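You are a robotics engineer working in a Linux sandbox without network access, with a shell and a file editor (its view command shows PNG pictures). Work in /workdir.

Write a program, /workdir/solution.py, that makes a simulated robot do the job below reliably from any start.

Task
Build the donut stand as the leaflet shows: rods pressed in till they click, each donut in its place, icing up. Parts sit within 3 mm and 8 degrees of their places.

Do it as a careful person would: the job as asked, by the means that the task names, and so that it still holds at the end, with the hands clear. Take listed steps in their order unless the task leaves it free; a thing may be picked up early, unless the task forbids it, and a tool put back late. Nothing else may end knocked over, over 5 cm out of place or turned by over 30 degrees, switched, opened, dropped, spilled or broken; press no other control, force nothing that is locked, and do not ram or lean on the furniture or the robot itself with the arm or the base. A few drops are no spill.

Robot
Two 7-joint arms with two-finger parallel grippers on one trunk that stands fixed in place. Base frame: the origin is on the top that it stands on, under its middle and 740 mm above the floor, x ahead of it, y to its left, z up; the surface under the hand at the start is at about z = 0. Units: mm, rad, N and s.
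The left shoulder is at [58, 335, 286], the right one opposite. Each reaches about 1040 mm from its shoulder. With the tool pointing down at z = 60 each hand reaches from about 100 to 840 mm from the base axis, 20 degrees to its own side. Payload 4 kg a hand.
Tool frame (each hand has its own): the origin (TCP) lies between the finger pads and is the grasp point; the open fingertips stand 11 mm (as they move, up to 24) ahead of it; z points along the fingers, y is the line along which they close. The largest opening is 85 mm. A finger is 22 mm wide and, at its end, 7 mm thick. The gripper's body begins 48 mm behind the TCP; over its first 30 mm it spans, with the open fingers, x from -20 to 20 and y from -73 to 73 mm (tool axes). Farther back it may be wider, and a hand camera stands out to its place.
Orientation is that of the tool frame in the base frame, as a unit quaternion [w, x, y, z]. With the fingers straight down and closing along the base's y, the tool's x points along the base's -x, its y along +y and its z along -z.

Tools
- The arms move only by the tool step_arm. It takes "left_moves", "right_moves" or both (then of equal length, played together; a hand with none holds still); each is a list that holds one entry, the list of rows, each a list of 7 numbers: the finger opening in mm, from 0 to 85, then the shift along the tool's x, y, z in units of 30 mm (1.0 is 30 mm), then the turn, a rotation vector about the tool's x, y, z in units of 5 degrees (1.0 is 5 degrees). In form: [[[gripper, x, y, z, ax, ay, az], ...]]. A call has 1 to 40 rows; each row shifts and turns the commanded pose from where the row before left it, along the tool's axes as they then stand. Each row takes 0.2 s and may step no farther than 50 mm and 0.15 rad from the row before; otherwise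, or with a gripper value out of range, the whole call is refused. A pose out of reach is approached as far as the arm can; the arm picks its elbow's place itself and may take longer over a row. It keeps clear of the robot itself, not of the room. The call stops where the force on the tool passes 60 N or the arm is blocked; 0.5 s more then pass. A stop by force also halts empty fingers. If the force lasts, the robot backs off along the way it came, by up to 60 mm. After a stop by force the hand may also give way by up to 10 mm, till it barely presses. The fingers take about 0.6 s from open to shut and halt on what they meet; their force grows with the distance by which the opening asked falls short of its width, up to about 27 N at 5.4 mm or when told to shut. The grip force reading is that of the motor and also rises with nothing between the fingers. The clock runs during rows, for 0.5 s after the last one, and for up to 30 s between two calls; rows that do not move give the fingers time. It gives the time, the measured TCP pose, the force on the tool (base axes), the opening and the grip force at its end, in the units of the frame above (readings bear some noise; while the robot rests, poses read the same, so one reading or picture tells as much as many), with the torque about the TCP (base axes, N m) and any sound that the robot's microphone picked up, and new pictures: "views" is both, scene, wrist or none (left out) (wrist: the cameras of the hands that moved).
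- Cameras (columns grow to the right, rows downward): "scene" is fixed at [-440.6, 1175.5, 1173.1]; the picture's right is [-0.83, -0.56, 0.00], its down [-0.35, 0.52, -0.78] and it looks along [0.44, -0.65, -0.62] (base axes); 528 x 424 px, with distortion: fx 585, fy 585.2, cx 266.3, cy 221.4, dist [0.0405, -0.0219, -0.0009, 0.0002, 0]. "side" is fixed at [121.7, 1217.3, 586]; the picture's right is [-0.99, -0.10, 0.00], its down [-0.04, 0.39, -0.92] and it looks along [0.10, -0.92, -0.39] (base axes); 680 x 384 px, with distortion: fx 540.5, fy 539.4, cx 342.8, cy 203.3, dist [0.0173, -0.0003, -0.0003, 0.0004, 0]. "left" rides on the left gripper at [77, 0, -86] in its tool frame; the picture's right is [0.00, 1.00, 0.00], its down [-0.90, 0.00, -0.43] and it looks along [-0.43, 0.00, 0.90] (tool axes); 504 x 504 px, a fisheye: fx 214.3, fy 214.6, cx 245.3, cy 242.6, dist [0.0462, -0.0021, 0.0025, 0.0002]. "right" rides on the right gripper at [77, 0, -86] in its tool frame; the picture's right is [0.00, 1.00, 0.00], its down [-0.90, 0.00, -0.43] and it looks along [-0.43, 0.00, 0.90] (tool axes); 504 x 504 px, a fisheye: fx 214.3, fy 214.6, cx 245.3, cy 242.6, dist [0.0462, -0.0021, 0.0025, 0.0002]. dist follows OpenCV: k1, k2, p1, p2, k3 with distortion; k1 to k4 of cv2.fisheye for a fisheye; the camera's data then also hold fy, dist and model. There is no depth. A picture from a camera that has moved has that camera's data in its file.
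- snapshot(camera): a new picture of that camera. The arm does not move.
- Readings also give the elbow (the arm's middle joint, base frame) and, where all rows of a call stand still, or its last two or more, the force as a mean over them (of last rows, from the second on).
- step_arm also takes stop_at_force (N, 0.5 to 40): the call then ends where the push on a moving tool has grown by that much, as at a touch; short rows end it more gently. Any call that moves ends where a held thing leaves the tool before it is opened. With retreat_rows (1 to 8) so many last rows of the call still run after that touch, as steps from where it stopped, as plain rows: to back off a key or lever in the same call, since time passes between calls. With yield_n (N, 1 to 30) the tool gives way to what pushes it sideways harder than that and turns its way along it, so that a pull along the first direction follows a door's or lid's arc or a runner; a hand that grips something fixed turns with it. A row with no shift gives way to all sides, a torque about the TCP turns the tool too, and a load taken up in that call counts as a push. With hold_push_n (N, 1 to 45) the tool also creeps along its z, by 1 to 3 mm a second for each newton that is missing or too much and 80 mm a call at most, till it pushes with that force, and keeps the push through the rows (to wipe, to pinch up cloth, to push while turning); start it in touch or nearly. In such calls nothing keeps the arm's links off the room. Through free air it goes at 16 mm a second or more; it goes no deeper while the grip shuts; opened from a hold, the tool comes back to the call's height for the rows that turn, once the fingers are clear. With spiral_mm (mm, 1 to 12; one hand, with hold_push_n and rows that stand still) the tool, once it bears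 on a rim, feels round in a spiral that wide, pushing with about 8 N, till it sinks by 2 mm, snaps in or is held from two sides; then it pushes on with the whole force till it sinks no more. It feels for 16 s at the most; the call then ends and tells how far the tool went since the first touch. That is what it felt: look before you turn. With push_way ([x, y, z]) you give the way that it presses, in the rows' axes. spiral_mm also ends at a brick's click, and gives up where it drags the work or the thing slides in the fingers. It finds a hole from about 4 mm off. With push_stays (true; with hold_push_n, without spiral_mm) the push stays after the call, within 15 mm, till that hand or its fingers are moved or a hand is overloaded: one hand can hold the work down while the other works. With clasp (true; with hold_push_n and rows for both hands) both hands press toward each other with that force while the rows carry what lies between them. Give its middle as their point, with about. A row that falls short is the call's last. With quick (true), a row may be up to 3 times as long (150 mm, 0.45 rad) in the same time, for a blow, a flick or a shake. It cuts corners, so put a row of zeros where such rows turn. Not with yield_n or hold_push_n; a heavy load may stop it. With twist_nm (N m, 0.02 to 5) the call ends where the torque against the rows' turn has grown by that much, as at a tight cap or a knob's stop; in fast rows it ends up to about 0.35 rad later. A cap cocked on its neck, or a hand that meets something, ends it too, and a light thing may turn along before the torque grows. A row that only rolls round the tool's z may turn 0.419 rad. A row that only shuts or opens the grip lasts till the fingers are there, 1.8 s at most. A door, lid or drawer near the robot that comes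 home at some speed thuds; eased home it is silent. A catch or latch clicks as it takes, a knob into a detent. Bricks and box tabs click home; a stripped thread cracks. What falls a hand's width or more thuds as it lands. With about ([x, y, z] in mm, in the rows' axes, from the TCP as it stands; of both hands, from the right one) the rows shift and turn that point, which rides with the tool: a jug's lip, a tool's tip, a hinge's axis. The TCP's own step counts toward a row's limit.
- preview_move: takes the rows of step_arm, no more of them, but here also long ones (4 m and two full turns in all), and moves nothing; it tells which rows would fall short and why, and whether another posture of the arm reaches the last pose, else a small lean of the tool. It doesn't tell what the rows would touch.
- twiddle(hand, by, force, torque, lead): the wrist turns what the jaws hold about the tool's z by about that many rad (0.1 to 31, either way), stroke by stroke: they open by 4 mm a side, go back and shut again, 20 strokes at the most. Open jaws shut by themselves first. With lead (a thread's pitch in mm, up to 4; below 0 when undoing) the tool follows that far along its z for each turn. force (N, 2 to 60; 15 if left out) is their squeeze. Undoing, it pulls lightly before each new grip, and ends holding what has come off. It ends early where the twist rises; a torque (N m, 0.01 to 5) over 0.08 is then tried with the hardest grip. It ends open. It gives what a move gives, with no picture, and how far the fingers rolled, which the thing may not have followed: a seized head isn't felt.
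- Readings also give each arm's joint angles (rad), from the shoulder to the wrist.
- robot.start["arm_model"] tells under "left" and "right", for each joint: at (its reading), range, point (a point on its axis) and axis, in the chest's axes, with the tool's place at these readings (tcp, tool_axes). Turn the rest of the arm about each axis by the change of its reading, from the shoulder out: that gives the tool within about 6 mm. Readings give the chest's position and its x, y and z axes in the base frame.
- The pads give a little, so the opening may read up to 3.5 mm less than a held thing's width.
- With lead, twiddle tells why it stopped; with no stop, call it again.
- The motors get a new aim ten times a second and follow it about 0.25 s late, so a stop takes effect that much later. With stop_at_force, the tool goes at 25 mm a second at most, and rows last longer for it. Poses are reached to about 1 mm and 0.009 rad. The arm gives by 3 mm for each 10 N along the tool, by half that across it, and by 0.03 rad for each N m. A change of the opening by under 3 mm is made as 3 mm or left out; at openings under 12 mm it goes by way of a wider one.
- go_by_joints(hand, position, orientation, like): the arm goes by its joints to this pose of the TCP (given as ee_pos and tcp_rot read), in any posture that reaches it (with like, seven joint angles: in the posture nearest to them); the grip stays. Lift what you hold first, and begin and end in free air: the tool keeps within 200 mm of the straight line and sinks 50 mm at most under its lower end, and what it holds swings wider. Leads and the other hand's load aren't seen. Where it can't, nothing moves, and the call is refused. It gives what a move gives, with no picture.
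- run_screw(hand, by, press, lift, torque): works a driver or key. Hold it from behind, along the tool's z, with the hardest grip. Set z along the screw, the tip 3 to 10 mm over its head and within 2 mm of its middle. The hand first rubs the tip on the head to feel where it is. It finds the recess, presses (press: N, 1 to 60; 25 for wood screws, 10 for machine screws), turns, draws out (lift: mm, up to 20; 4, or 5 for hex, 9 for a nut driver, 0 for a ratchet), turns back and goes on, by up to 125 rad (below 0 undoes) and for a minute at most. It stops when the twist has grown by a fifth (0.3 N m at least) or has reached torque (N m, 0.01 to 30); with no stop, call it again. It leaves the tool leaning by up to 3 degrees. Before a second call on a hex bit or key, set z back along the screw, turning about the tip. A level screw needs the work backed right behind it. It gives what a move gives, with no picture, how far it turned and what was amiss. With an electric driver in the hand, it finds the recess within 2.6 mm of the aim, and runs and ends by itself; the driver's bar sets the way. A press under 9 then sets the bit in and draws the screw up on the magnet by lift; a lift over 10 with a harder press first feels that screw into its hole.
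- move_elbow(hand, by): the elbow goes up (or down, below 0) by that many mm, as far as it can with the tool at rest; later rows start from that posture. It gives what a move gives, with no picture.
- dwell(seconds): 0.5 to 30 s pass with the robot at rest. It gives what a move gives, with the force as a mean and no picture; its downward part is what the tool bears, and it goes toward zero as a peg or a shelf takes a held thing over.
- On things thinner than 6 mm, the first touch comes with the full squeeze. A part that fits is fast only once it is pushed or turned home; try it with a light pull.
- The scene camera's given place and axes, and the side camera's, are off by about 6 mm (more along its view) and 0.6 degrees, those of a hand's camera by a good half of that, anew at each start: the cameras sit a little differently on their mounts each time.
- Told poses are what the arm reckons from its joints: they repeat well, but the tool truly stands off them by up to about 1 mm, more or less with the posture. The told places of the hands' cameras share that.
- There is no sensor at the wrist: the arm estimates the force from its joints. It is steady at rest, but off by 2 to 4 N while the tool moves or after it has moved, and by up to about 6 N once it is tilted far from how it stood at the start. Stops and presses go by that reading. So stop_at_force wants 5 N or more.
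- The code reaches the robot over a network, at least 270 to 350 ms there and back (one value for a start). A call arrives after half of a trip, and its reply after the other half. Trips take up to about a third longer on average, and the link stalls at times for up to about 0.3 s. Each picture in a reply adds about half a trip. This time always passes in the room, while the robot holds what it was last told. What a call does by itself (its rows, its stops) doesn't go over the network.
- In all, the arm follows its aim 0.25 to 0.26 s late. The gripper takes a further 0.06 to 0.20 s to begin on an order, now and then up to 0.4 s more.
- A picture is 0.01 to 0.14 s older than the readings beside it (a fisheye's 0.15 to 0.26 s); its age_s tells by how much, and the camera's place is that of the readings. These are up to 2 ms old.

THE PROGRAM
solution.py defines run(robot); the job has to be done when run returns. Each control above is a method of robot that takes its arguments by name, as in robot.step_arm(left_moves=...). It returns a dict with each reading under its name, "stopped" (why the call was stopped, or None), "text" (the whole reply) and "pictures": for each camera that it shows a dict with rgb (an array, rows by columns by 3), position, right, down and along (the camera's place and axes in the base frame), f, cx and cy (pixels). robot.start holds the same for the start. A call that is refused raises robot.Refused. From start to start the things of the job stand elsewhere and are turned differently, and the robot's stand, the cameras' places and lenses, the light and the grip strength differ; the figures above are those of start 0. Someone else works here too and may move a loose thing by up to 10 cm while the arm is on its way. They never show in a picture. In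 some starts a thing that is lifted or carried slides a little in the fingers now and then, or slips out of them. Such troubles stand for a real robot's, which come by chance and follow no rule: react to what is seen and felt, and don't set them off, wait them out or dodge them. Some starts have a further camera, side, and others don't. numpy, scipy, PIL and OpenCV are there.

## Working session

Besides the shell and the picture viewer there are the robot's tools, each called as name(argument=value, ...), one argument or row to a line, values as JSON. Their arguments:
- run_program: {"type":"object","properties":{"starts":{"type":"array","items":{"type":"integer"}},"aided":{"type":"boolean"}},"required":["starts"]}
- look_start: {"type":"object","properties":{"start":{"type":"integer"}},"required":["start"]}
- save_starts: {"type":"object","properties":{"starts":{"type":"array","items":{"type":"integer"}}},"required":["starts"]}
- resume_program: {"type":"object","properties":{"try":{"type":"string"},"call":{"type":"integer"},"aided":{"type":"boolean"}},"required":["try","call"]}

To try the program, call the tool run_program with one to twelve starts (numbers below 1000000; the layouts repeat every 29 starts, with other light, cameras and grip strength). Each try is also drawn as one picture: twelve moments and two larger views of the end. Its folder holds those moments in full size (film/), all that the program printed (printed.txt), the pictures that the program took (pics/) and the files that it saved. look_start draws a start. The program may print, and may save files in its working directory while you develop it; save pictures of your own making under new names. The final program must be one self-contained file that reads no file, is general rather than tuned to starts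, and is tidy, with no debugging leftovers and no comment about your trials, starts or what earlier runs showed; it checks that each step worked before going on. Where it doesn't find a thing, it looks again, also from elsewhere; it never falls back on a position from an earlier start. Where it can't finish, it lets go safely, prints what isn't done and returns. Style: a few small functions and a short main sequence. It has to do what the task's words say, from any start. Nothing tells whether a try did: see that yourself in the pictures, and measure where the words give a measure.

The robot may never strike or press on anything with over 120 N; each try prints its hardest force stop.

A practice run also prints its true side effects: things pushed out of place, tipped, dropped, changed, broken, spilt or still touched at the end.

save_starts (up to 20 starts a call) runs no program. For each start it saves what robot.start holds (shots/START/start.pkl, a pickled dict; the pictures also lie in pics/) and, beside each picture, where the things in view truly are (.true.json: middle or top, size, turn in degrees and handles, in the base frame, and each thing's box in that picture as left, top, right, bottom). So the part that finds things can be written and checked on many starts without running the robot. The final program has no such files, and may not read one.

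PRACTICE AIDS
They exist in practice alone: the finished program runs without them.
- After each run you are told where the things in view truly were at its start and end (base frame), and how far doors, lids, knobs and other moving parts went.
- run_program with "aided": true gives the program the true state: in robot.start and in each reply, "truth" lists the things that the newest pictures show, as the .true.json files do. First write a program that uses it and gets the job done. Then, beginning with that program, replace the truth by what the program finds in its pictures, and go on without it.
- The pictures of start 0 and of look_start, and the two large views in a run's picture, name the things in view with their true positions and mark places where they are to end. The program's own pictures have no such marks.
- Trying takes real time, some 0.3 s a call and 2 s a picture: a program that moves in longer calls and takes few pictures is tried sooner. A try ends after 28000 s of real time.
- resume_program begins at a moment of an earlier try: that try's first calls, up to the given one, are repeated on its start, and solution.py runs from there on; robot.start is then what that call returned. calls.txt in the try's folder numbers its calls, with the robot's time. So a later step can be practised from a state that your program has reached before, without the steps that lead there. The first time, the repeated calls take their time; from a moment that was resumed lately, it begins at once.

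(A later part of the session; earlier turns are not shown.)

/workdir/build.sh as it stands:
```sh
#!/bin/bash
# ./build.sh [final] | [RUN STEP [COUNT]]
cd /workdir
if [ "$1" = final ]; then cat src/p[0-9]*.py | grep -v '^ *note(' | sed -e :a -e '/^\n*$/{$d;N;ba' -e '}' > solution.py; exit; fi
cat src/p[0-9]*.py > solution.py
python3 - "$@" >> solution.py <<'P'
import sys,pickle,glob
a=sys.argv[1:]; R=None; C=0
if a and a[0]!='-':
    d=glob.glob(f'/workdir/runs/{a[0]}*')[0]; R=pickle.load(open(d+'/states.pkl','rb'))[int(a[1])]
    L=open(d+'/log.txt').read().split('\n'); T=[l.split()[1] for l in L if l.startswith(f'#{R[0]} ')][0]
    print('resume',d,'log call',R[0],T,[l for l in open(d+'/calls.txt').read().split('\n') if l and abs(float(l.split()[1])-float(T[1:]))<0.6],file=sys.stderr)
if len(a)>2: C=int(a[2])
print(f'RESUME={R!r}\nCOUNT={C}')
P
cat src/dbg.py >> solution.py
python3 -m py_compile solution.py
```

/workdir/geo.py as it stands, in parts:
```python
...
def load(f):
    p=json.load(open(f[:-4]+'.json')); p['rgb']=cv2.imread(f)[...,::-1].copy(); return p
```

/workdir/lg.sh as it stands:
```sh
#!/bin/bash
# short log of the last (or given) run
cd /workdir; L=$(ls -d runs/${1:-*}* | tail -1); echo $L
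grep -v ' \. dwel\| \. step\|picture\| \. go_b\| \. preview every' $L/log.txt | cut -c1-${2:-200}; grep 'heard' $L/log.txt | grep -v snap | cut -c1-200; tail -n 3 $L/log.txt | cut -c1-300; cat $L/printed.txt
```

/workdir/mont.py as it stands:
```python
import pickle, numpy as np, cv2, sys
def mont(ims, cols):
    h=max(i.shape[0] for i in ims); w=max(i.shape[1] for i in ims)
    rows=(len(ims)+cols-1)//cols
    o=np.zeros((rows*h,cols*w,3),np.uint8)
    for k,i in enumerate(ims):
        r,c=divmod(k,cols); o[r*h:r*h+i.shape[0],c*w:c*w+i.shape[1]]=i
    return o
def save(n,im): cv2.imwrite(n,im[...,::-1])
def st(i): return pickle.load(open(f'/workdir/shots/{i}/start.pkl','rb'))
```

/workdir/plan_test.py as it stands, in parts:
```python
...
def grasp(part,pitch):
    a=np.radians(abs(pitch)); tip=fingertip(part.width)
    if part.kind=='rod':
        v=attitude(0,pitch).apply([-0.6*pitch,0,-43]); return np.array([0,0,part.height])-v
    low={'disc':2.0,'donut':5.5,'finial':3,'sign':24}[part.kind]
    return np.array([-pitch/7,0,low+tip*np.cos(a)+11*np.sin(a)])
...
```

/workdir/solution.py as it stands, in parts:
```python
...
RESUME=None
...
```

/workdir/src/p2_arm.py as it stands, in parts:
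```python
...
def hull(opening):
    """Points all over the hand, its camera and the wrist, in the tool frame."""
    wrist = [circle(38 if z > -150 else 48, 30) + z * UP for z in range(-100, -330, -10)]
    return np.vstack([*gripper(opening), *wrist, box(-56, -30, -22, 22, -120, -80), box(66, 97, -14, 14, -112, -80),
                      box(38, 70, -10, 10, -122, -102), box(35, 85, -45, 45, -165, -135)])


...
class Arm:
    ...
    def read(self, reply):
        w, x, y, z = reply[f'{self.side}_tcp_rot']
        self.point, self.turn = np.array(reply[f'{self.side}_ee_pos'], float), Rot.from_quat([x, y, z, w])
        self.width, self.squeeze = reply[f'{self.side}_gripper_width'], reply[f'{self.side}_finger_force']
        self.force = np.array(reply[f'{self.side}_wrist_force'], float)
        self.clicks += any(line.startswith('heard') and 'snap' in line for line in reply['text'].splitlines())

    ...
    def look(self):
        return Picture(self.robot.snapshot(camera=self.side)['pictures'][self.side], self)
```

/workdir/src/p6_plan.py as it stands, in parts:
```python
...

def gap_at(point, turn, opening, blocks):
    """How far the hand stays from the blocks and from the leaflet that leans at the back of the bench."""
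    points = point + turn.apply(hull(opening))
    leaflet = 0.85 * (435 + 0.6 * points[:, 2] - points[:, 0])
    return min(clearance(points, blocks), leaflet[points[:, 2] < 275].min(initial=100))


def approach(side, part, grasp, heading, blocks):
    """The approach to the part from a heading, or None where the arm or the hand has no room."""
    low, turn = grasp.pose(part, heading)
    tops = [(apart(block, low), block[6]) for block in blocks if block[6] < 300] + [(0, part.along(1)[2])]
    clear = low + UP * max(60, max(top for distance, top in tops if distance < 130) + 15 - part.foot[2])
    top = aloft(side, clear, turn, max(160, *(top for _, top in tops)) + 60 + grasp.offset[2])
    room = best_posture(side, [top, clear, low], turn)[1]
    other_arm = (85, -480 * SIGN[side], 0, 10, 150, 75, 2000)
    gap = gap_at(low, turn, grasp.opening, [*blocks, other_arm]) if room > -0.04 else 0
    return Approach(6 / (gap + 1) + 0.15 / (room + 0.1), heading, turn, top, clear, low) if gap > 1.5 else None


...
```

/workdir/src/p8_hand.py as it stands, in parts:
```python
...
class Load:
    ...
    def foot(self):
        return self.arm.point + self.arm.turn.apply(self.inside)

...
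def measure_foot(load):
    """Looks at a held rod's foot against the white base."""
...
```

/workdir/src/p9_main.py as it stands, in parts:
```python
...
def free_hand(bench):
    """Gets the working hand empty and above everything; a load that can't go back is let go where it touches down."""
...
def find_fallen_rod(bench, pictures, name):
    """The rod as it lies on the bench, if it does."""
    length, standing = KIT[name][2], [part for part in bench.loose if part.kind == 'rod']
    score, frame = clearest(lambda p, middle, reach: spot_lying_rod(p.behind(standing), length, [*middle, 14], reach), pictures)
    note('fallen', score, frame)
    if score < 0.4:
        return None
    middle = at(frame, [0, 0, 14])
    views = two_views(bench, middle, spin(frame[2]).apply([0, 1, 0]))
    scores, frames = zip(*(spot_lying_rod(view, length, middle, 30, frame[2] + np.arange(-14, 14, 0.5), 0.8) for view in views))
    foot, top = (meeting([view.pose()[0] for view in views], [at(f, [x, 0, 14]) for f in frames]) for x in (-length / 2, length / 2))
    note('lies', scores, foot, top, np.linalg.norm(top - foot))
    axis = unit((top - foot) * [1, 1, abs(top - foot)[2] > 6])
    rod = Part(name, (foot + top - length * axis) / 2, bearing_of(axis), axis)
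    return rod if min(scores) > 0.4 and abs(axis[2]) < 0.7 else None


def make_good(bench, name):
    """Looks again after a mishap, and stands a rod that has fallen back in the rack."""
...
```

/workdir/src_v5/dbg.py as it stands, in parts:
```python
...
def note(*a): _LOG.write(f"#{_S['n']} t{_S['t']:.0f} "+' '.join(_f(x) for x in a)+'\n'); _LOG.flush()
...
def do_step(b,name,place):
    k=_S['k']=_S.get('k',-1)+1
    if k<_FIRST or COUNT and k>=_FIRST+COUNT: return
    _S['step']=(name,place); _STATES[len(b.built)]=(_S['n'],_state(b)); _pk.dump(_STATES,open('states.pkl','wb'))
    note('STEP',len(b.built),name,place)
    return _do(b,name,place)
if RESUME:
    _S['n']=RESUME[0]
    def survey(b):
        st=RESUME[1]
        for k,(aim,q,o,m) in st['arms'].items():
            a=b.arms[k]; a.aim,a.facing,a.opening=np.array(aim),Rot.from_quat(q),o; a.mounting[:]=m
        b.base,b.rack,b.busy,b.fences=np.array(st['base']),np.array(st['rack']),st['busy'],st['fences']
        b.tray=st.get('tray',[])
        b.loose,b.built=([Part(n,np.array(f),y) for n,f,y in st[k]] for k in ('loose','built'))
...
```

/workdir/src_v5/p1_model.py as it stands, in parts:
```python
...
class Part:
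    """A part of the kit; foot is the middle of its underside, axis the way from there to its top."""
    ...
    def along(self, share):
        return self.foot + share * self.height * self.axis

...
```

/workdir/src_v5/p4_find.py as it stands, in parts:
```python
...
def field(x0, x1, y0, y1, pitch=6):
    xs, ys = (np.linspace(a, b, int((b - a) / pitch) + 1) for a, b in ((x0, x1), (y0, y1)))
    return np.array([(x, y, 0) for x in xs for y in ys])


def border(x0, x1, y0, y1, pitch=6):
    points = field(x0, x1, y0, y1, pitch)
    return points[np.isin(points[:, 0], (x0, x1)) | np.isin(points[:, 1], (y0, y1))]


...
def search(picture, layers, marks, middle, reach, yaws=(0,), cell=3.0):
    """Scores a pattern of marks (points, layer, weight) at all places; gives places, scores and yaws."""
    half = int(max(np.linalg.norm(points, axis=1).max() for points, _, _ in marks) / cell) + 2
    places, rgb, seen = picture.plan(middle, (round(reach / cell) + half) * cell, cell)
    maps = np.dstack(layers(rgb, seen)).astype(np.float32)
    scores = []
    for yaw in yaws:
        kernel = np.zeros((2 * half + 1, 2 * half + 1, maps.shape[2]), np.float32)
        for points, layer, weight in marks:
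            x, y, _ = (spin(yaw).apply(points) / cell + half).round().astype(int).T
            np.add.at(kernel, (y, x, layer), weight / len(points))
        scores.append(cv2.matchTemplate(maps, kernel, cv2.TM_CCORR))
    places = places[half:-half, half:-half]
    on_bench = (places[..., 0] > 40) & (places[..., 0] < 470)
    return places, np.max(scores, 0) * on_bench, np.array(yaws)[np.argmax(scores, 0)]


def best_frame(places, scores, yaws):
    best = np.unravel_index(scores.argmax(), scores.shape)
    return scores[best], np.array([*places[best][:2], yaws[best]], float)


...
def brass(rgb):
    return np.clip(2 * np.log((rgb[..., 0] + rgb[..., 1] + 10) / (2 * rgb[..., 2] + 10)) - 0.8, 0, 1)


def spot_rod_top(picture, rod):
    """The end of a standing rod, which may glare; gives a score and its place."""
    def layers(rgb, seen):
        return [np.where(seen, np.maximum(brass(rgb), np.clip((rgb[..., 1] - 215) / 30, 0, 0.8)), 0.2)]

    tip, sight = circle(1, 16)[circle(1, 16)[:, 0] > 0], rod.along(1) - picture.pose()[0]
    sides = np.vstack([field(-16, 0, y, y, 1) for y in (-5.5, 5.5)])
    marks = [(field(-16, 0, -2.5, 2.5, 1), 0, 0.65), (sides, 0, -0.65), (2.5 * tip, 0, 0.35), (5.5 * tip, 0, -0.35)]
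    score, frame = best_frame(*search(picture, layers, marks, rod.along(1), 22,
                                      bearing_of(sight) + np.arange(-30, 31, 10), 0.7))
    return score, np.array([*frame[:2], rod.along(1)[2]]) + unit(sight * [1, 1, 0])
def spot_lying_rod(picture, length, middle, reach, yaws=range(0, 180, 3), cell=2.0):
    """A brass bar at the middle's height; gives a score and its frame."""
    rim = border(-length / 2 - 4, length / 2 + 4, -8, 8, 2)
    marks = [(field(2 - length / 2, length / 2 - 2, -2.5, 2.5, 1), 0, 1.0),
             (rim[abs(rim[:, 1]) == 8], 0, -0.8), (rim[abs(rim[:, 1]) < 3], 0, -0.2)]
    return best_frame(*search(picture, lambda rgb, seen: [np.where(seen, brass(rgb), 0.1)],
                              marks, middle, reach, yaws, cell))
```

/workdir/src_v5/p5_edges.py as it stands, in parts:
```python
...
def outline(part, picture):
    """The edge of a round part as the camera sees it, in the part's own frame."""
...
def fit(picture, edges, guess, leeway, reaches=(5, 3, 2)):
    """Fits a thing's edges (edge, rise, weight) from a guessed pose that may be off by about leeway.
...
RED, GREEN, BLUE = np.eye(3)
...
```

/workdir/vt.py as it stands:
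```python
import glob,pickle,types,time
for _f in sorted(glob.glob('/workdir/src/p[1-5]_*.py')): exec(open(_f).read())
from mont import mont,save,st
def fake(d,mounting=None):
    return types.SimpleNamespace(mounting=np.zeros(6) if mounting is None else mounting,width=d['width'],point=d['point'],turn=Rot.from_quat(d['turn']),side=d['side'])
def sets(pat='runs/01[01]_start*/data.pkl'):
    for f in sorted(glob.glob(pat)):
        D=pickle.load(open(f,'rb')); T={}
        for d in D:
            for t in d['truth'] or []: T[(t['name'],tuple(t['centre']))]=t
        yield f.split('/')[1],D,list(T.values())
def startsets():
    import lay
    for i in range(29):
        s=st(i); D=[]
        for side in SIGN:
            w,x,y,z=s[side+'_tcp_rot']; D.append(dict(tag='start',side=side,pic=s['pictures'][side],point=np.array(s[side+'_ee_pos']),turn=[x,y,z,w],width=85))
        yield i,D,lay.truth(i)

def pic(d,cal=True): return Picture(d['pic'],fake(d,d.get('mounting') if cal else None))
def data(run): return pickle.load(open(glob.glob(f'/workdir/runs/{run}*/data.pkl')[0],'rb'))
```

```bash
cd /workdir && cat > ed.py <<'E'
def sub(f,a,b,n=1):
    f=f if '/' in f else __import__('glob').glob(f'/workdir/src/{f}*')[0]
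    s=open(f).read(); assert s.count(a)>=1,(f,a); open(f,'w').write(s.replace(a,b) if n==0 else s.replace(a,b,n))
E
python3 - <<'E'
from ed import sub
sub('p4','''    rim = border(-length / 2 - 4, length / 2 + 4, -8, 8, 2)
    marks = [(field(2 - length / 2, length / 2 - 2, -2.5, 2.5, 1), 0, 1.0),
             (rim[abs(rim[:, 1]) == 8], 0, -0.8), (rim[abs(rim[:, 1]) < 3], 0, -0.2)]
    return best_frame(*search(picture, lambda rgb, seen: [np.where(seen, brass(rgb), 0.1)],
                              marks, middle, reach, yaws, cell))
''','''    def layers(rgb, seen):
        return [np.where(seen, np.clip((rgb[..., 1] - rgb[..., 2] - 15) / (20 + 20 / cell), 0, 1), 0.1)]

    rim = border(-length / 2 - 3, length / 2 + 3, -9, 9, 1)
    marks = [(field(1 - length / 2, length / 2 - 1, -3, 3, 1), 0, 1.0),
             (rim[abs(rim[:, 1]) == 9], 0, -0.9), (rim[abs(rim[:, 1]) < 3], 0, -0.1)]
    return best_frame(*search(picture, layers, marks, middle, reach, yaws, cell))
''')
sub('p4',"(places[..., 0] < 470)","(places[..., 0] < 500)")
sub('p6','''def gap_at(point, turn, opening, blocks):
    """How far the hand stays from the blocks and from the leaflet that leans at the back of the bench."""
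    points = point + turn.apply(hull(opening))
    leaflet = 0.85 * (435 + 0.6''','''def gap_at(point, turn, opening, blocks, free_to=0.0):
    """How far the hand stays from the blocks and from the leaflet that leans at the back, behind free_to."""
    points = point + turn.apply(hull(opening))
    leaflet = 0.85 * (max(435, free_to) + 0.6''')
sub('p6','''    gap = gap_at(low, turn, grasp.opening, [*blocks, other_arm]) if''','''    free_to = max(part.foot[0], part.along(1)[0]) + min(part.width / 2, 27)
    gap = gap_at(low, turn, grasp.opening, [*blocks, other_arm], free_to) if''')
sub('p9','''[part for part in bench.loose if part.kind == 'rod']''','''[part for part in bench.loose if part.name != name]''')
sub('p9','if score < 0.4:','if score < 0.33:')
sub('src/dbg.py','''    note('STEP',len(b.built),name,place)
''','''    note('STEP',len(b.built),name,place)
    if RESUME and len(RESUME)>2 and k==_FIRST:
        for a in b.arms.values(): a.aim,a.facing,a.opening=a.point,a.turn,float(a.width)
        b.busy=RESUME[2]; b.setbacks[name]+=1
        try: free_hand(b); make_good(b,name)
        except Trouble as t: note('TROUBLE',t); free_hand(b)
''')
sub('./build.sh','''if len(a)>2: C=int(a[2])''','''if len(a)>2: C=int(a[2])
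if len(a)>3: R=(int(a[3]),R[1],a[4])''')
E
grep -n "thud" runs/030_start8/calls.txt runs/030_start12/calls.txt | cut -c1-200; sed -n '82,86p' runs/030_start8/calls.txt | cut -c1-150;  sed -n '114,120p' runs/030_start12/calls.txt | cut -c1-150; ./build.sh 030_start8 0 1 84 right
```

```text
82 221.4 s preview_move
83 226.2 s step_arm
84 227.2 s step_arm
85 234.6 s go_by_joints
86 234.8 s snapshot
114 285.7 s step_arm
115 287.5 s step_arm
116 288.8 s step_arm
117 295.0 s go_by_joints
118 296.1 s step_arm
119 300.9 s go_by_joints
120 301.3 s snapshotresume /workdir/runs/030_start8 log call 65 t189 ['65 189.4 s step_arm']
```

resume_program(
  try="030_start8",
  call=83,
  aided=true,
)

```text
start 8: the program ran to its end; ended at 226 s after 0 calls; force stops 0; side effects: none; picture: runs/031_start8/film.png
truly, at the start (base frame, mm): marble base middle [318.0, 101.0, 12.0], turned -89.0 degrees; oak disc middle [265.0, -162.0, 26.0], turned -77.0 degrees; strawberry ring donut middle [309.0, 467.0, 18.0], turned -127.0 degrees; vanilla ring donut middle [388.0, 470.0, 18.0], turned -80.0 degrees; chocolate ring donut middle [230.0, 465.0, 18.0], turned -33.0 degrees; horseshoe finial middle [198.0, -183.0, 52.0], turned -77.0 degrees; oak disc middle [283.0, -235.0, 26.0], turned -77.0 degrees; chocolate ring donut middle [232.0, 386.0, 18.0], turned 155.0 degrees; strawberry ring donut middle [311.0, 388.0, 18.0], turned -158.0 degrees; vanilla ring donut middle [390.0, 391.0, 18.0], turned -111.0 degrees; strawberry ring donut middle [314.0, 309.0, 18.0], turned -64.0 degrees; trophy finial middle [214.0, -251.0, 51.0], turned -77.0 degrees; oak disc middle [300.0, -308.0, 26.0], turned -77.0 degrees; vanilla ring donut middle [393.0, 312.0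, 18.0], turned 124.0 degrees; chocolate ring donut middle [235.0, 307.0, 18.0], turned 171.0 degrees; rose finial middle [231.0, -320.0, 51.0], turned -77.0 degrees
truly, at the end (base frame, mm): marble base middle [318.0, 101.0, 12.0], turned -89.0 degrees; oak disc middle [265.0, -162.0, 26.0], turned -77.0 degrees; strawberry ring donut middle [309.0, 467.0, 18.0], turned -127.0 degrees; vanilla ring donut middle [388.0, 470.0, 18.0], turned -80.0 degrees; chocolate ring donut middle [230.0, 465.0, 18.0], turned -33.0 degrees; horseshoe finial middle [198.0, -183.0, 52.0], turned -77.0 degrees; oak disc middle [283.0, -235.0, 26.0], turned -77.0 degrees; chocolate ring donut middle [232.0, 386.0, 18.0], turned 155.0 degrees; strawberry ring donut middle [311.0, 388.0, 18.0], turned -158.0 degrees; vanilla ring donut middle [390.0, 391.0, 18.0], turned -111.0 degrees; strawberry ring donut middle [314.0, 309.0, 18.0], turned -64.0 degrees; trophy finial middle [214.0, -251.0, 51.0], turned -77.0 degrees; oak disc middle [300.0, -308.0, 26.0], turned -77.0 degrees; vanilla ring donut middle [393.0, 312.0, 18.0], turned 124.0 degrees; chocolate ring donut middle [235.0, 307.0, 18.0], turned 171.0 degrees; rose finial middle [231.0, -320.0, 51.0], turned -77.0 degrees
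Traceback (most recent call last):
  File "solution.py", line 1416, in run
    try: _run(_Spy(robot))
         ~~~~^^^^^^^^^^^^^
  File "solution.py", line 1341, in run
    do_step(bench, name, place)
    ~~~~~~~^^^^^^^^^^^^^^^^^^^^
  File "solution.py", line 1397, in do_step
    _S['step']=(name,place); _STATES[len(b.built)]=(_S['n'],_state(b)); _pk.dump(_STATES,open('states.pkl','wb'))
                                                            ~~~~~~^^^
  File "solution.py", line 1391, in _state
    base=b.base.tolist(),rack=b.rack.tolist(),busy=b.busy,loose=P(b.loose),built=P(b.built),fences=[tuple(map(float,f)) for f in b.fences],tray=[t.tolist() for t in b.tray])
                                                                                                                                                 ^^^^^^^^
AttributeError: 'list' object has no attribute 'tolist'
```

```bash
cd /workdir && python3 - <<'E'
from ed import sub
sub('src/dbg.py',"b.tray=st.get('tray',[])","b.tray=[np.array(t) for t in st.get('tray',[])]")
E
./build.sh 030_start8 0 1 84 right
```

```text
resume /workdir/runs/030_start8 log call 65 t189 ['65 189.4 s step_arm']
```

resume_program(
  try="030_start8",
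  call=83,
  aided=true,
)

```text
start 8: the program ran to its end; ended at 263 s after 10 calls; force stops 0; side effects: none; picture: runs/032_start8/film.png
truly, at the start (base frame, mm): marble base middle [318.0, 101.0, 12.0], turned -89.0 degrees; oak disc middle [265.0, -162.0, 26.0], turned -77.0 degrees; strawberry ring donut middle [309.0, 467.0, 18.0], turned -127.0 degrees; vanilla ring donut middle [388.0, 470.0, 18.0], turned -80.0 degrees; chocolate ring donut middle [230.0, 465.0, 18.0], turned -33.0 degrees; horseshoe finial middle [198.0, -183.0, 52.0], turned -77.0 degrees; oak disc middle [283.0, -235.0, 26.0], turned -77.0 degrees; chocolate ring donut middle [232.0, 386.0, 18.0], turned 155.0 degrees; strawberry ring donut middle [311.0, 388.0, 18.0], turned -158.0 degrees; vanilla ring donut middle [390.0, 391.0, 18.0], turned -111.0 degrees; strawberry ring donut middle [314.0, 309.0, 18.0], turned -64.0 degrees; trophy finial middle [214.0, -251.0, 51.0], turned -77.0 degrees; oak disc middle [300.0, -308.0, 26.0], turned -77.0 degrees; vanilla ring donut middle [393.0, 312.0, 18.0], turned 124.0 degrees; chocolate ring donut middle [235.0, 307.0, 18.0], turned 171.0 degrees; rose finial middle [231.0, -320.0, 51.0], turned -77.0 degrees
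truly, at the end (base frame, mm): marble base middle [318.0, 101.0, 12.0], turned -89.0 degrees; oak disc middle [265.0, -162.0, 26.0], turned -77.0 degrees; strawberry ring donut middle [309.0, 467.0, 18.0], turned -127.0 degrees; vanilla ring donut middle [388.0, 470.0, 18.0], turned -80.0 degrees; chocolate ring donut middle [230.0, 465.0, 18.0], turned -33.0 degrees; horseshoe finial middle [198.0, -183.0, 52.0], turned -77.0 degrees; oak disc middle [283.0, -235.0, 26.0], turned -77.0 degrees; chocolate ring donut middle [232.0, 386.0, 18.0], turned 155.0 degrees; strawberry ring donut middle [311.0, 388.0, 18.0], turned -158.0 degrees; vanilla ring donut middle [390.0, 391.0, 18.0], turned -111.0 degrees; strawberry ring donut middle [314.0, 309.0, 18.0], turned -64.0 degrees; trophy finial middle [214.0, -251.0, 51.0], turned -77.0 degrees; oak disc middle [300.0, -308.0, 26.0], turned -77.0 degrees; vanilla ring donut middle [393.0, 312.0, 18.0], turned 124.0 degrees; chocolate ring donut middle [235.0, 307.0, 18.0], turned 171.0 degrees; rose finial middle [231.0, -320.0, 51.0], turned -77.0 degrees
s(onward):
                                   ~~~~~~~~~~~~^^^^^^^^
  File "solution.py", line 312, in reaches
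    return not points or bool(self.rows_through([(point, self.facing) for point in points]))
                              ~~~~~~~~~~~~~~~~~^^^^^^^^^^^^^^^^^^^^^^^^^^^^^^^^^^^^^^^^^^^^
  File "solution.py", line 308, in rows_through
    fine = len(rows) <= 40 and 'every row is in reach' in self.robot.preview_move(**self.moves(rows))['text']
                                                          ~~~~~~~~~~~~~~~~~~~~~~~^^^^^^^^^^^^^^^^^^^^
  File "solution.py", line 1366, in call
    try: rep=getattr(s.r,k)(**kw)
             ~~~~~~~~~~~~~~^^^^^^
           ~~~~~~~~~~~~^^
Refused: 85.1 is not a number from 0 to 85
```

```bash
cd /workdir && ./lg.sh 032 170 | head -70
```

```text
runs/032_start8
#84 t0 STEP 0 medium rod left
#92 t252 again base 0.79 [-3.00 0.00 0.00]
#92 t252 again rack 1.16 [0.00 0.00 -2.00]
#92 t252 stock [285.00 -233.58 284.00] 19
#92 t252 fallen 0.78 [308.00 58.56 39.00]
#94 t263 REFUSED preview_move 85.1 is not a number from 0 to 85
#85 t229  . step r 316.9 169.5 302.9 F 0.4 -0.9 0.5 w 7.30 0.10 -1.8 -0.7 -2.6 1.0 -0.3 1.6 0.7 e613 heard: thud
#92 t252 fallen 0.78 [308.00 58.56 39.00]
#93 t263  . go_b l 424.3 30.9 288.4 F -0.1 0.5 0.4 w 85.10 0.00 0.7 0.4 -0.0 1.4 0.0 1.3 2.1 e672 
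#94 t263 REFUSED preview_move 85.1 is not a number from 0 to 85
s(onward):
                                   ~~~~~~~~~~~~^^^^^^^^
  File "solution.py", line 312, in reaches
    return not points or bool(self.rows_through([(point, self.facing) for point in points]))
                              ~~~~~~~~~~~~~~~~~^^^^^^^^^^^^^^^^^^^^^^^^^^^^^^^^^^^^^^^^^^^^
  File "solution.py", line 308, in rows_through
    fine = len(rows) <= 40 and 'every row is in reach' in self.robot.preview_move(**self.moves(rows))['text']
                                                          ~~~~~~~~~~~~~~~~~~~~~~~^^^^^^^^^^^^^^^^^^^^
  File "solution.py", line 1366, in call
    try: rep=getattr(s.r,k)(**kw)
             ~~~~~~~~~~~~~~^^^^^^
           ~~~~~~~~~~~~^^
Refused: 85.1 is not a number from 0 to 85
```

```bash
cd /workdir && python3 - <<'E'
from ed import sub
sub('src/dbg.py',"a.point,a.turn,float(a.width)","a.point,a.turn,float(np.clip(a.width,0,85))")
E
./build.sh 030_start8 0 1 84 right
```

```text
resume /workdir/runs/030_start8 log call 65 t189 ['65 189.4 s step_arm']
```

resume_program(
  try="030_start8",
  call=83,
)

```text
start 8: the program ran to its end; ended at 404 s after 85 calls; force stops 0; side effects: none; picture: runs/033_start8/film.png
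truly, at the start (base frame, mm): marble base middle [318.0, 101.0, 12.0], turned -89.0 degrees; oak disc middle [265.0, -162.0, 26.0], turned -77.0 degrees; strawberry ring donut middle [309.0, 467.0, 18.0], turned -127.0 degrees; vanilla ring donut middle [388.0, 470.0, 18.0], turned -80.0 degrees; chocolate ring donut middle [230.0, 465.0, 18.0], turned -33.0 degrees; horseshoe finial middle [198.0, -183.0, 52.0], turned -77.0 degrees; oak disc middle [283.0, -235.0, 26.0], turned -77.0 degrees; chocolate ring donut middle [232.0, 386.0, 18.0], turned 155.0 degrees; strawberry ring donut middle [311.0, 388.0, 18.0], turned -158.0 degrees; vanilla ring donut middle [390.0, 391.0, 18.0], turned -111.0 degrees; strawberry ring donut middle [314.0, 309.0, 18.0], turned -64.0 degrees; trophy finial middle [214.0, -251.0, 51.0], turned -77.0 degrees; oak disc middle [300.0, -308.0, 26.0], turned -77.0 degrees; vanilla ring donut middle [393.0, 312.0, 18.0], turned 124.0 degrees; chocolate ring donut middle [235.0, 307.0, 18.0], turned 171.0 degrees; rose finial middle [231.0, -320.0, 51.0], turned -77.0 degrees
truly, at the end (base frame, mm): marble base middle [318.0, 101.0, 12.0], turned -89.0 degrees; oak disc middle [265.0, -162.0, 26.0], turned -77.0 degrees; strawberry ring donut middle [309.0, 467.0, 18.0], turned -127.0 degrees; vanilla ring donut middle [388.0, 470.0, 18.0], turned -80.0 degrees; chocolate ring donut middle [230.0, 465.0, 18.0], turned -33.0 degrees; horseshoe finial middle [198.0, -183.0, 52.0], turned -77.0 degrees; oak disc middle [283.0, -235.0, 26.0], turned -77.0 degrees; chocolate ring donut middle [232.0, 386.0, 18.0], turned 155.0 degrees; strawberry ring donut middle [311.0, 388.0, 18.0], turned -158.0 degrees; vanilla ring donut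 middle [390.0, 391.0, 18.0], turned -111.0 degrees; strawberry ring donut middle [314.0, 309.0, 18.0], turned -64.0 degrees; trophy finial middle [214.0, -251.0, 51.0], turned -77.0 degrees; oak disc middle [300.0, -308.0, 26.0], turned -77.0 degrees; vanilla ring donut middle [393.0, 312.0, 18.0], turned 124.0 degrees; chocolate ring donut middle [235.0, 307.0, 18.0], turned 171.0 degrees; rose finial middle [231.0, -320.0, 51.0], turned -77.0 degrees
The donut stand is built.
```

```bash
cd /workdir && ./lg.sh 033 170 | head -70
```

```text
runs/033_start8
#84 t0 STEP 0 medium rod left
#92 t252 again base 0.79 [-3.00 0.00 0.00]
#92 t252 again rack 1.16 [0.00 0.00 -2.00]
#92 t252 stock [285.00 -233.58 284.00] 19
#92 t252 fallen 0.71 [310.00 57.06 39.00]
#99 t268 lies [0.56 0.53] [269.07 25.81 25.98] [361.82 103.60 25.98] 121.06
#99 t268 take medium rod left 35 8 180 0.48
#112 t301 grip 7.60 37.10 [-0.10 0.10 -0.30]
#115 t306 set 300 0.90
#120 t314 rack [-2.92 -0.96 -0.87 -0.75] 0.93
#122 t322 touch [-0.43 0.11 -1.56] [2.00 0.00 0.20]
#126 t331 tried [0.00 0.00 0.00] [0.04 0.20 -13.20] 17 [1.20 1.30 0.80]
#130 t337 take medium rod left 0 8 140 0.59
#136 t350 rack [0.81 -0.77 0.05 0.16] 1.00
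#137 t350 lean 0.86 [-0.26 0.20 0.00]
#143 t360 grip 8.10 37.10 [-0.10 0.51 -0.30]
#146 t365 set 180 0.44
#147 t365 REFUSED go_by_joints it found no way there; nothing moved
#153 t372 base [0.75 -0.37 -0.28 0.08] 0.99
#156 t381 touch [-0.15 0.73 -0.10] [-0.60 -0.90 -1.50]
#158 t382 foot [0.90 -0.80 0.00] 1.00
#161 t389 tried [0.00 0.00 0.00] [-0.62 0.16 -14.60] 19.00 [0.00 -0.10 0.20]
#163 t391 pressed [332.50 196.00 90.70] [-0.90 -0.20 13.00]
#85 t229  . step r 316.9 169.5 302.9 F 0.4 -0.9 0.5 w 7.30 0.10 -1.8 -0.7 -2.6 1.0 -0.3 1.6 0.7 e613 heard: thud
#167 t397  . step l 332.1 196.9 231.7 F 0.6 -0.5 -0.7 w 38.40 0.10 0.6 0.1 0.2 2.0 -0.0 1.0 1.1 e705 
#168 t398  . step l 331.2 197.1 302.8 F -0.3 -0.3 -0.7 w 38.40 0.20 0.6 -0.0 0.2 1.9 0.0 1.3 1.1 e707 
#169 t404  . go_b l 149.7 820.0 350.1 F 0.3 -0.6 -1.0 w 38.40 0.00 -1.4 0.5 0.0 1.1 -0.0 1.6 0.2 e664 
The donut stand is built.
```

```bash
cd /workdir && ./build.sh 030_start12 1 1 118 right
```

```text
resume /workdir/runs/030_start12 log call 102 t265 ['101 264.8 s step_arm']
```

resume_program(
  try="030_start12",
  call=118,
)

```text
start 12: the program ran to its end; ended at 807 s after 272 calls; force stops 0; side effects: none; picture: runs/034_start12/film.png
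truly, at the start (base frame, mm): marble base middle [173.0, 93.0, 12.0], turned -86.0 degrees; oak disc middle [319.0, -179.0, 26.0], turned -110.0 degrees; strawberry ring donut middle [316.0, 472.0, 18.0], turned -127.0 degrees; vanilla ring donut middle [395.0, 474.0, 18.0], turned -80.0 degrees; chocolate ring donut middle [237.0, 469.0, 18.0], turned -33.0 degrees; horseshoe finial middle [252.0, -159.0, 52.0], turned -110.0 degrees; oak disc middle [293.0, -249.0, 26.0], turned -110.0 degrees; chocolate ring donut middle [239.0, 390.0, 18.0], turned 155.0 degrees; strawberry ring donut middle [318.0, 393.0, 18.0], turned -158.0 degrees; vanilla ring donut middle [397.0, 395.0, 18.0], turned -111.0 degrees; strawberry ring donut middle [320.0, 314.0, 18.0], turned -64.0 degrees; trophy finial middle [227.0, -225.0, 51.0], turned -110.0 degrees; oak disc middle [267.0, -320.0, 26.0], turned -110.0 degrees; vanilla ring donut middle [399.0, 316.0, 18.0], turned 124.0 degrees; chocolate ring donut middle [241.0, 312.0, 18.0], turned 171.0 degrees; rose finial middle [203.0, -291.0, 51.0], turned -110.0 degrees
truly, at the end (base frame, mm): marble base middle [173.0, 93.0, 12.0], turned -86.0 degrees; oak disc middle [319.0, -179.0, 26.0], turned -110.0 degrees; strawberry ring donut middle [316.0, 472.0, 18.0], turned -127.0 degrees; vanilla ring donut middle [395.0, 474.0, 18.0], turned -80.0 degrees; chocolate ring donut middle [237.0, 469.0, 18.0], turned -33.0 degrees; horseshoe finial middle [252.0, -159.0, 52.0], turned -110.0 degrees; oak disc middle [293.0, -249.0, 26.0], turned -110.0 degrees; chocolate ring donut middle [239.0, 390.0, 18.0], turned 155.0 degrees; strawberry ring donut middle [318.0, 393.0, 18.0], turned -158.0 degrees; vanilla ring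 donut middle [397.0, 395.0, 18.0], turned -111.0 degrees; strawberry ring donut middle [320.0, 314.0, 18.0], turned -64.0 degrees; trophy finial middle [227.0, -225.0, 51.0], turned -110.0 degrees; oak disc middle [267.0, -319.0, 26.0], turned -110.0 degrees; vanilla ring donut middle [399.0, 316.0, 18.0], turned 124.0 degrees; chocolate ring donut middle [241.0, 312.0, 18.0], turned 171.0 degrees; rose finial middle [203.0, -291.0, 51.0], turned -110.0 degrees
Freeing the hand: it does not go in.
The long rod (middle): it is not to be seen, or no hand has room at it.
The donut stand is built.
```

```bash
cd /workdir && ./lg.sh 034 170 | head -70
```

```text
runs/034_start12
#118 t0 STEP 1 long rod middle
#126 t316 again base 0.78 [0.00 0.00 0.00]
#126 t316 again rack 1.24 [3.00 3.00 0.00]
#126 t316 stock [293.22 -249.07 249.75] 19
#126 t316 fallen 0.71 [432.00 194.28 129.00]
#133 t333 lies [0.60 0.71] [480.10 130.48 0.89] [384.59 255.14 7.00] 157.16
#133 t333 take long rod right 55 8 0 0.67
#147 t369 grip 7.50 30.90 [1.00 -0.60 -0.30]
#150 t375 set 20 0.89
#155 t388 rack [0.22 1.74 -0.16 -0.04] 0.93
#157 t396 touch [0.24 0.33 -3.49] [-0.20 -0.50 4.00]
#160 t401 tried [0.00 0.00 0.00] [0.47 -0.34 3.00] 17 [-2.60 -2.00 2.60]
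#163 t406 tried [0.00 0.00 0.00] [0.32 -0.24 3.12] 17 [-0.50 -1.00 2.90]
#166 t410 tried [-1.30 0.00 0.00] [-0.73 -0.04 3.10] 17 [-0.80 -1.10 3.00]
#169 t414 tried [1.30 0.00 0.00] [1.72 -0.11 2.92] 17 [-1.30 -1.40 3.40]
#172 t419 tried [0.00 -1.30 0.00] [0.02 -1.02 2.92] 17 [-1.50 -2.40 2.60]
#175 t423 tried [0.00 1.30 0.00] [0.21 1.47 2.99] 17 [-1.20 -1.60 2.20]
#178 t427 tried [-1.30 -1.30 0.00] [-1.53 -1.25 2.90] 17 [0.00 -2.80 4.10]
#181 t432 tried [-1.30 1.30 0.00] [-0.53 1.05 2.87] 17 [-2.30 -1.80 1.90]
#184 t436 tried [1.30 -1.30 0.00] [1.42 -0.91 2.82] 17 [-0.50 -1.40 3.00]
#187 t440 tried [1.30 1.30 0.00] [1.56 1.37 2.60] 17 [-1.40 -1.80 2.90]
#190 t445 tried [-2.60 0.00 0.00] [-1.98 0.07 2.72] 17 [0.60 -1.30 2.50]
#193 t450 tried [2.60 0.00 0.00] [2.91 0.69 2.32] 17 [-1.70 -0.80 2.30]
#196 t454 tried [-2.60 -1.30 0.00] [-1.98 -0.83 2.62] 17 [-1.10 -1.70 3.40]
#199 t459 tried [-2.60 1.30 0.00] [-2.23 0.98 2.27] 17 [-0.70 -3.00 2.30]
#202 t463 tried [2.60 -1.30 0.00] [3.36 -1.29 2.19] 17 [-0.10 -0.80 1.80]
#205 t468 tried [2.60 1.30 0.00] [2.65 1.51 1.99] 17 [-2.10 -0.50 2.80]
#208 t472 tried [0.00 -2.60 0.00] [0.42 -2.31 1.44] 17 [-0.80 -1.10 1.80]
#211 t476 tried [0.00 2.60 0.00] [-0.26 3.00 1.39] 17 [-1.40 -2.00 3.80]
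#214 t481 tried [-1.30 -2.60 0.00] [-1.48 -2.92 0.94] 17 [-1.60 -1.20 1.80]
#217 t485 tried [-1.30 2.60 0.00] [-0.96 2.69 0.79] 17 [-0.60 -1.10 2.10]
#220 t490 tried [1.30 -2.60 0.00] [1.72 -2.71 0.57] 17 [0.80 -0.60 0.80]
#223 t494 tried [1.30 2.60 0.00] [2.00 2.90 -0.16] 17 [-1.60 -1.50 1.00]
#224 t495 TROUBLE it does not go in
#226 t498 set 20 0.89
#231 t503 rack [0.08 -0.08 0.00 0.00] 0.92
#233 t511 touch [0.38 -1.08 -3.68] [-1.40 -1.60 2.50]
#236 t517 tried [0.00 0.00 0.00] [0.68 0.01 2.67] 17 [-0.70 -2.10 1.80]
#239 t521 tried [0.00 0.00 0.00] [-0.02 0.31 2.27] 17 [-1.00 -0.10 2.60]
#242 t526 tried [-1.30 0.00 0.00] [-0.96 0.19 1.33] 17 [-0.70 -1.00 1.70]
#245 t530 tried [1.30 0.00 0.00] [1.38 -0.08 0.87] 17 [-0.50 -2.80 0.10]
#248 t535 tried [0.00 -1.30 0.00] [0.35 -1.00 -0.07] 17 [0.60 -1.70 3.10]
#251 t539 tried [0.00 1.30 0.00] [0.73 1.20 -0.14] 17 [-0.70 -1.50 2.40]
#254 t544 tried [-1.30 -1.30 0.00] [-2.06 -1.02 -0.24] 17 [-1.40 -1.70 4.30]
#257 t548 tried [-1.30 1.30 0.00] [-0.93 1.20 -0.23] 17 [0.40 -0.80 3.80]
#260 t553 tried [1.30 -1.30 0.00] [1.81 -1.98 -1.06] 17 [-0.30 -2.00 3.00]
#263 t557 tried [1.30 1.30 0.00] [1.67 1.72 -1.63] 17 [-1.00 -1.40 2.20]
#266 t561 tried [-2.60 0.00 0.00] [-2.62 -0.01 -1.53] 17 [0.30 -2.80 4.50]
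#269 t566 tried [2.60 0.00 0.00] [3.08 0.33 -1.63] 17 [-0.60 -0.70 3.90]
#272 t570 tried [-2.60 -1.30 0.00] [-1.62 -1.41 -1.90] 17 [-0.90 -2.30 3.90]
#275 t574 tried [-2.60 1.30 0.00] [-2.64 1.78 -1.80] 17 [0.20 -2.00 3.00]
#278 t579 tried [2.60 -1.30 0.00] [2.78 -0.88 -2.10] 17 [0.10 -0.40 3.20]
#281 t583 tried [2.60 1.30 0.00] [2.67 1.23 -1.93] 17 [-0.90 -1.90 3.10]
#284 t588 tried [0.00 -2.60 0.00] [0.60 -2.19 -2.03] 17 [-0.70 -2.20 3.10]
#287 t592 tried [0.00 2.60 0.00] [-0.34 2.71 -2.23] 17 [0.00 -2.10 2.70]
#290 t597 tried [-1.30 -2.60 0.00] [-1.01 -2.90 -2.00] 17 [0.10 -0.90 2.00]
#293 t602 tried [-1.30 2.60 0.00] [-1.64 2.60 -2.23] 17 [-1.20 -1.60 2.70]
#296 t606 tried [1.30 -2.60 0.00] [1.40 -2.38 -2.23] 17 [0.50 -1.90 3.30]
#299 t610 tried [1.30 2.60 0.00] [0.76 2.31 -2.70] 17 [-0.40 -2.10 3.40]
#300 t612 TROUBLE again it does not go in
#305 t619 TROUBLE it is not to be seen, or no hand has room at it
#313 t642 again base 0.78 [3.00 0.00 0.00]
#313 t642 again rack 1.17 [3.00 0.00 0.00]
#313 t642 stock [293.51 -247.41 249.59] 19
#313 t642 fallen 0.90 [324.00 -375.70 84.00]
#321 t663 lies [0.48 0.52] [330.70 -436.57 87.72] [332.52 -308.51 27.31] 141.61
#321 t663 take long rod right 45 8 180 0.66
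#334 t696 grip 7.50 30.70 [-0.02 -0.53 -0.26]
#337 t700 set 20 0.52
```

```bash
cd /workdir && ./lg.sh 034 170 | sed -n '71,100p'; python3 - <<'E'
from vt import *
from PIL import Image
ims=[]
for r,ns in (('034',(129,131,132,133,155,231,342)),('033',(120,))):
    D=data(r); print([(k,d['n']) for k,d in enumerate(D)])
    ims+=[d['pic']['rgb'] for d in D if d['n'] in ns]
Image.fromarray(mont(ims,3)).save('v/a.png')
E
```

```text
#342 t709 rack [0.19 -0.18 0.01 0.00] 0.97
#344 t716 touch [0.29 -0.40 3.64] [-2.00 -1.20 3.20]
#348 t726 tried [0.00 0.00 0.00] [0.05 -0.66 -13.11] 17 [-0.20 -1.70 2.20]
#352 t732 take long rod right 0 8 20 0.44
#358 t744 rack [-0.07 -0.93 0.05 -0.02] 1.00
#359 t744 lean 0.74 [-0.03 -0.30 0.00]
#365 t754 grip 7.50 30.60 [0.01 0.32 -0.10]
#368 t759 set 0 0.37
#373 t770 base [-0.12 0.11 -0.05 -0.05] 0.98
#376 t780 touch [-0.12 -0.42 0.10] [-1.00 -1.50 3.20]
#378 t781 foot [-0.24 -0.26 0.00] 1.00
#381 t788 tried [0.00 0.00 0.00] [-0.44 -0.60 -14.70] 19.00 [-1.00 -1.80 2.10]
#384 t792 pressed [189.00 96.80 116.90] [-0.40 -5.10 15.60]
#388 t797  . step r 188.9 96.1 283.8 F 1.3 -1.2 -0.1 w 37.70 0.10 1.2 0.3 -0.0 1.5 0.0 1.3 0.4 e682 
#389 t799  . step r 188.7 94.6 329.3 F 1.1 -1.8 -1.4 w 37.70 0.00 1.2 0.3 -0.0 1.4 0.0 1.4 0.4 e685 
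#390 t807  . go_b r 149.4 -820.0 350.0 F 0.7 0.1 -0.9 w 37.70 0.10 -1.4 0.5 0.1 1.1 -0.0 1.6 0.2 e664 
Freeing the hand: it does not go in.
The long rod (middle): it is not to be seen, or no hand has room at it.
The donut stand is built.
[(0, 121), (1, 123), (2, 126), (3, 130), (4, 132), (5, 155), (6, 231), (7, 308), (8, 310), (9, 313), (10, 318), (11, 320), (12, 342), (13, 358), (14, 359), (15, 373), (16, 378)]
[(0, 87), (1, 89), (2, 92), (3, 96), (4, 98), (5, 120), (6, 136), (7, 137), (8, 153), (9, 158)]
```

View /workdir/v/a.png

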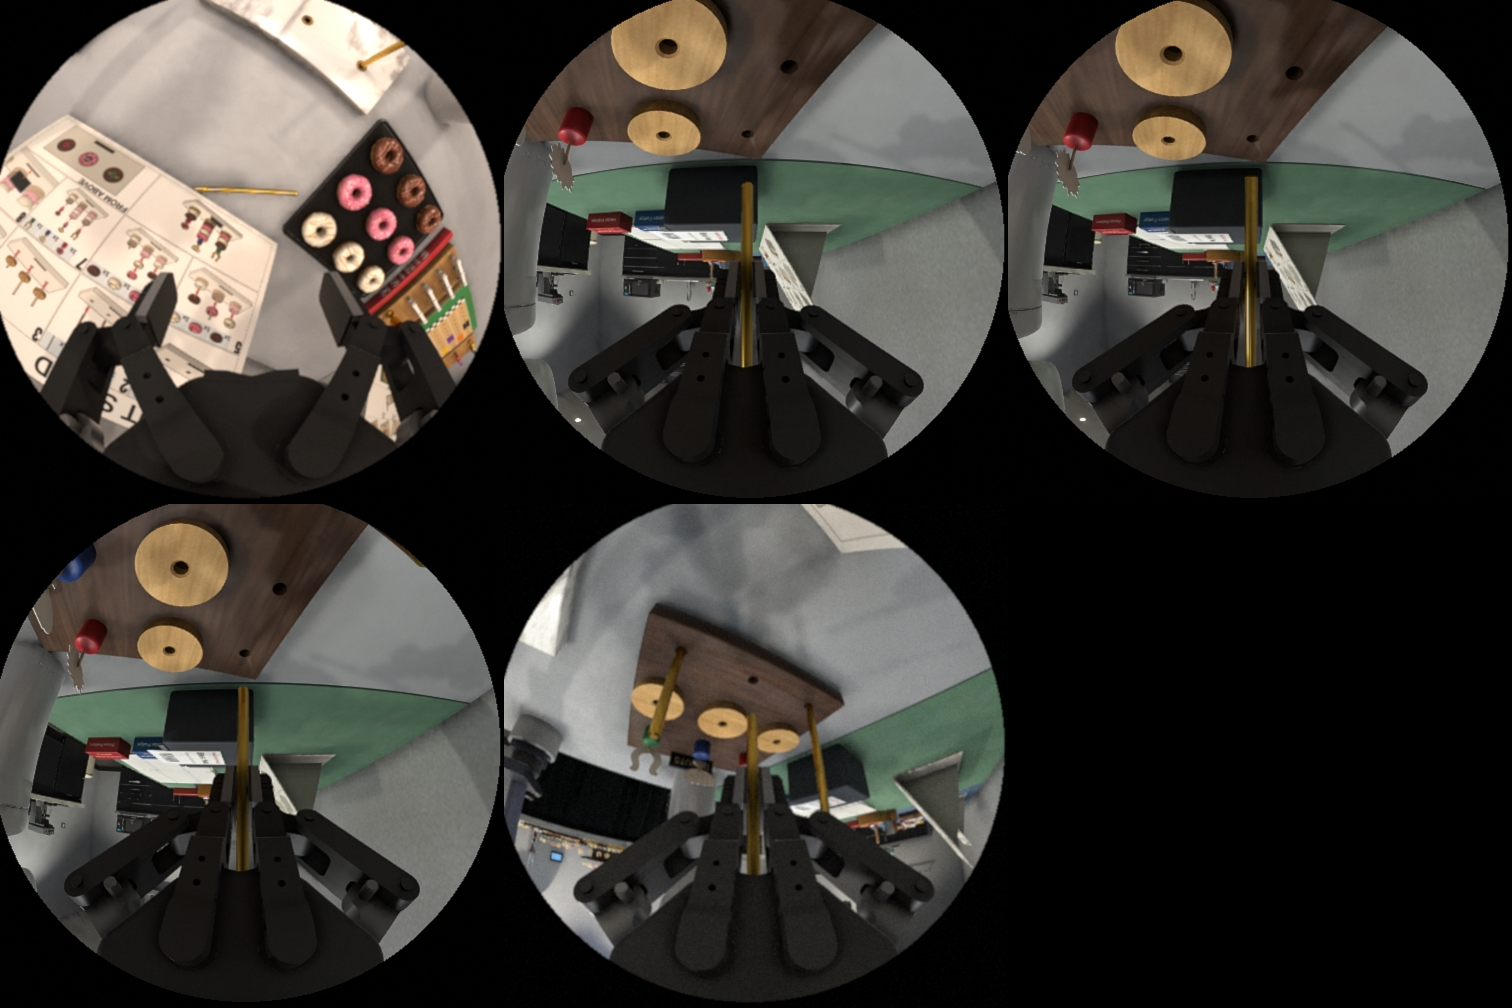

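```bash
cd /workdir && python3 - <<'E'
from ed import sub
sub('p8','''def measure_foot(load):
    """Looks at a held rod's foot against the white base."""
    picture, (x, y, z) = load.arm.look(), load.foot()
    pose, share = fit(picture, [(outline(Part(load.part.name, load.foot()), picture), BLUE, 1)], [x, y, 0, z],
                      [2, 2, 0.01, 0.01], (4, 2))
''','''def measure_foot(load, rise):
    """Looks at a held rod's foot against the white base or the dark rack."""
    picture, (x, y, z) = load.arm.look(), load.foot()
    edge, leeway = outline(Part(load.part.name, load.foot()), picture), 6 if load.part.lying else 2
    pose, share = fit(picture, [(edge, rise, 1)], [x, y, 0, z], [leeway, leeway, 0.01, 0.01], (leeway + 2, 4, 2))
''')
sub('p8','    measure_foot(load)\n','    measure_foot(load, BLUE)\n')
sub('p9','''RACK_TOP]))
''','''RACK_TOP]))
        measure_foot(load, -GREEN)
''')
sub('p9',"abs(top - foot)[2] > 6","abs(top - foot)[2] > 11")
E
./build.sh 030_start12 1 1 118 right
```

```text
resume /workdir/runs/030_start12 log call 102 t265 ['101 264.8 s step_arm']
```

resume_program(
  try="030_start12",
  call=118,
)

```text
start 12: the program ran to its end; ended at 806 s after 271 calls; force stops 0; side effects: none; picture: runs/035_start12/film.png
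truly, at the start (base frame, mm): marble base middle [173.0, 93.0, 12.0], turned -86.0 degrees; oak disc middle [319.0, -179.0, 26.0], turned -110.0 degrees; strawberry ring donut middle [316.0, 472.0, 18.0], turned -127.0 degrees; vanilla ring donut middle [395.0, 474.0, 18.0], turned -80.0 degrees; chocolate ring donut middle [237.0, 469.0, 18.0], turned -33.0 degrees; horseshoe finial middle [252.0, -159.0, 52.0], turned -110.0 degrees; oak disc middle [293.0, -249.0, 26.0], turned -110.0 degrees; chocolate ring donut middle [239.0, 390.0, 18.0], turned 155.0 degrees; strawberry ring donut middle [318.0, 393.0, 18.0], turned -158.0 degrees; vanilla ring donut middle [397.0, 395.0, 18.0], turned -111.0 degrees; strawberry ring donut middle [320.0, 314.0, 18.0], turned -64.0 degrees; trophy finial middle [227.0, -225.0, 51.0], turned -110.0 degrees; oak disc middle [267.0, -320.0, 26.0], turned -110.0 degrees; vanilla ring donut middle [399.0, 316.0, 18.0], turned 124.0 degrees; chocolate ring donut middle [241.0, 312.0, 18.0], turned 171.0 degrees; rose finial middle [203.0, -291.0, 51.0], turned -110.0 degrees
truly, at the end (base frame, mm): marble base middle [173.0, 93.0, 12.0], turned -86.0 degrees; oak disc middle [319.0, -179.0, 26.0], turned -110.0 degrees; strawberry ring donut middle [316.0, 472.0, 18.0], turned -127.0 degrees; vanilla ring donut middle [395.0, 474.0, 18.0], turned -80.0 degrees; chocolate ring donut middle [237.0, 469.0, 18.0], turned -33.0 degrees; horseshoe finial middle [252.0, -159.0, 52.0], turned -110.0 degrees; oak disc middle [293.0, -249.0, 26.0], turned -110.0 degrees; chocolate ring donut middle [239.0, 390.0, 18.0], turned 155.0 degrees; strawberry ring donut middle [318.0, 393.0, 18.0], turned -158.0 degrees; vanilla ring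 donut middle [397.0, 395.0, 18.0], turned -111.0 degrees; strawberry ring donut middle [320.0, 314.0, 18.0], turned -64.0 degrees; trophy finial middle [227.0, -225.0, 51.0], turned -110.0 degrees; oak disc middle [267.0, -320.0, 26.0], turned -110.0 degrees; vanilla ring donut middle [399.0, 316.0, 18.0], turned 124.0 degrees; chocolate ring donut middle [241.0, 312.0, 18.0], turned 171.0 degrees; rose finial middle [203.0, -291.0, 51.0], turned -110.0 degrees
The long rod (middle): the fingers missed it.
The donut stand is built.
```

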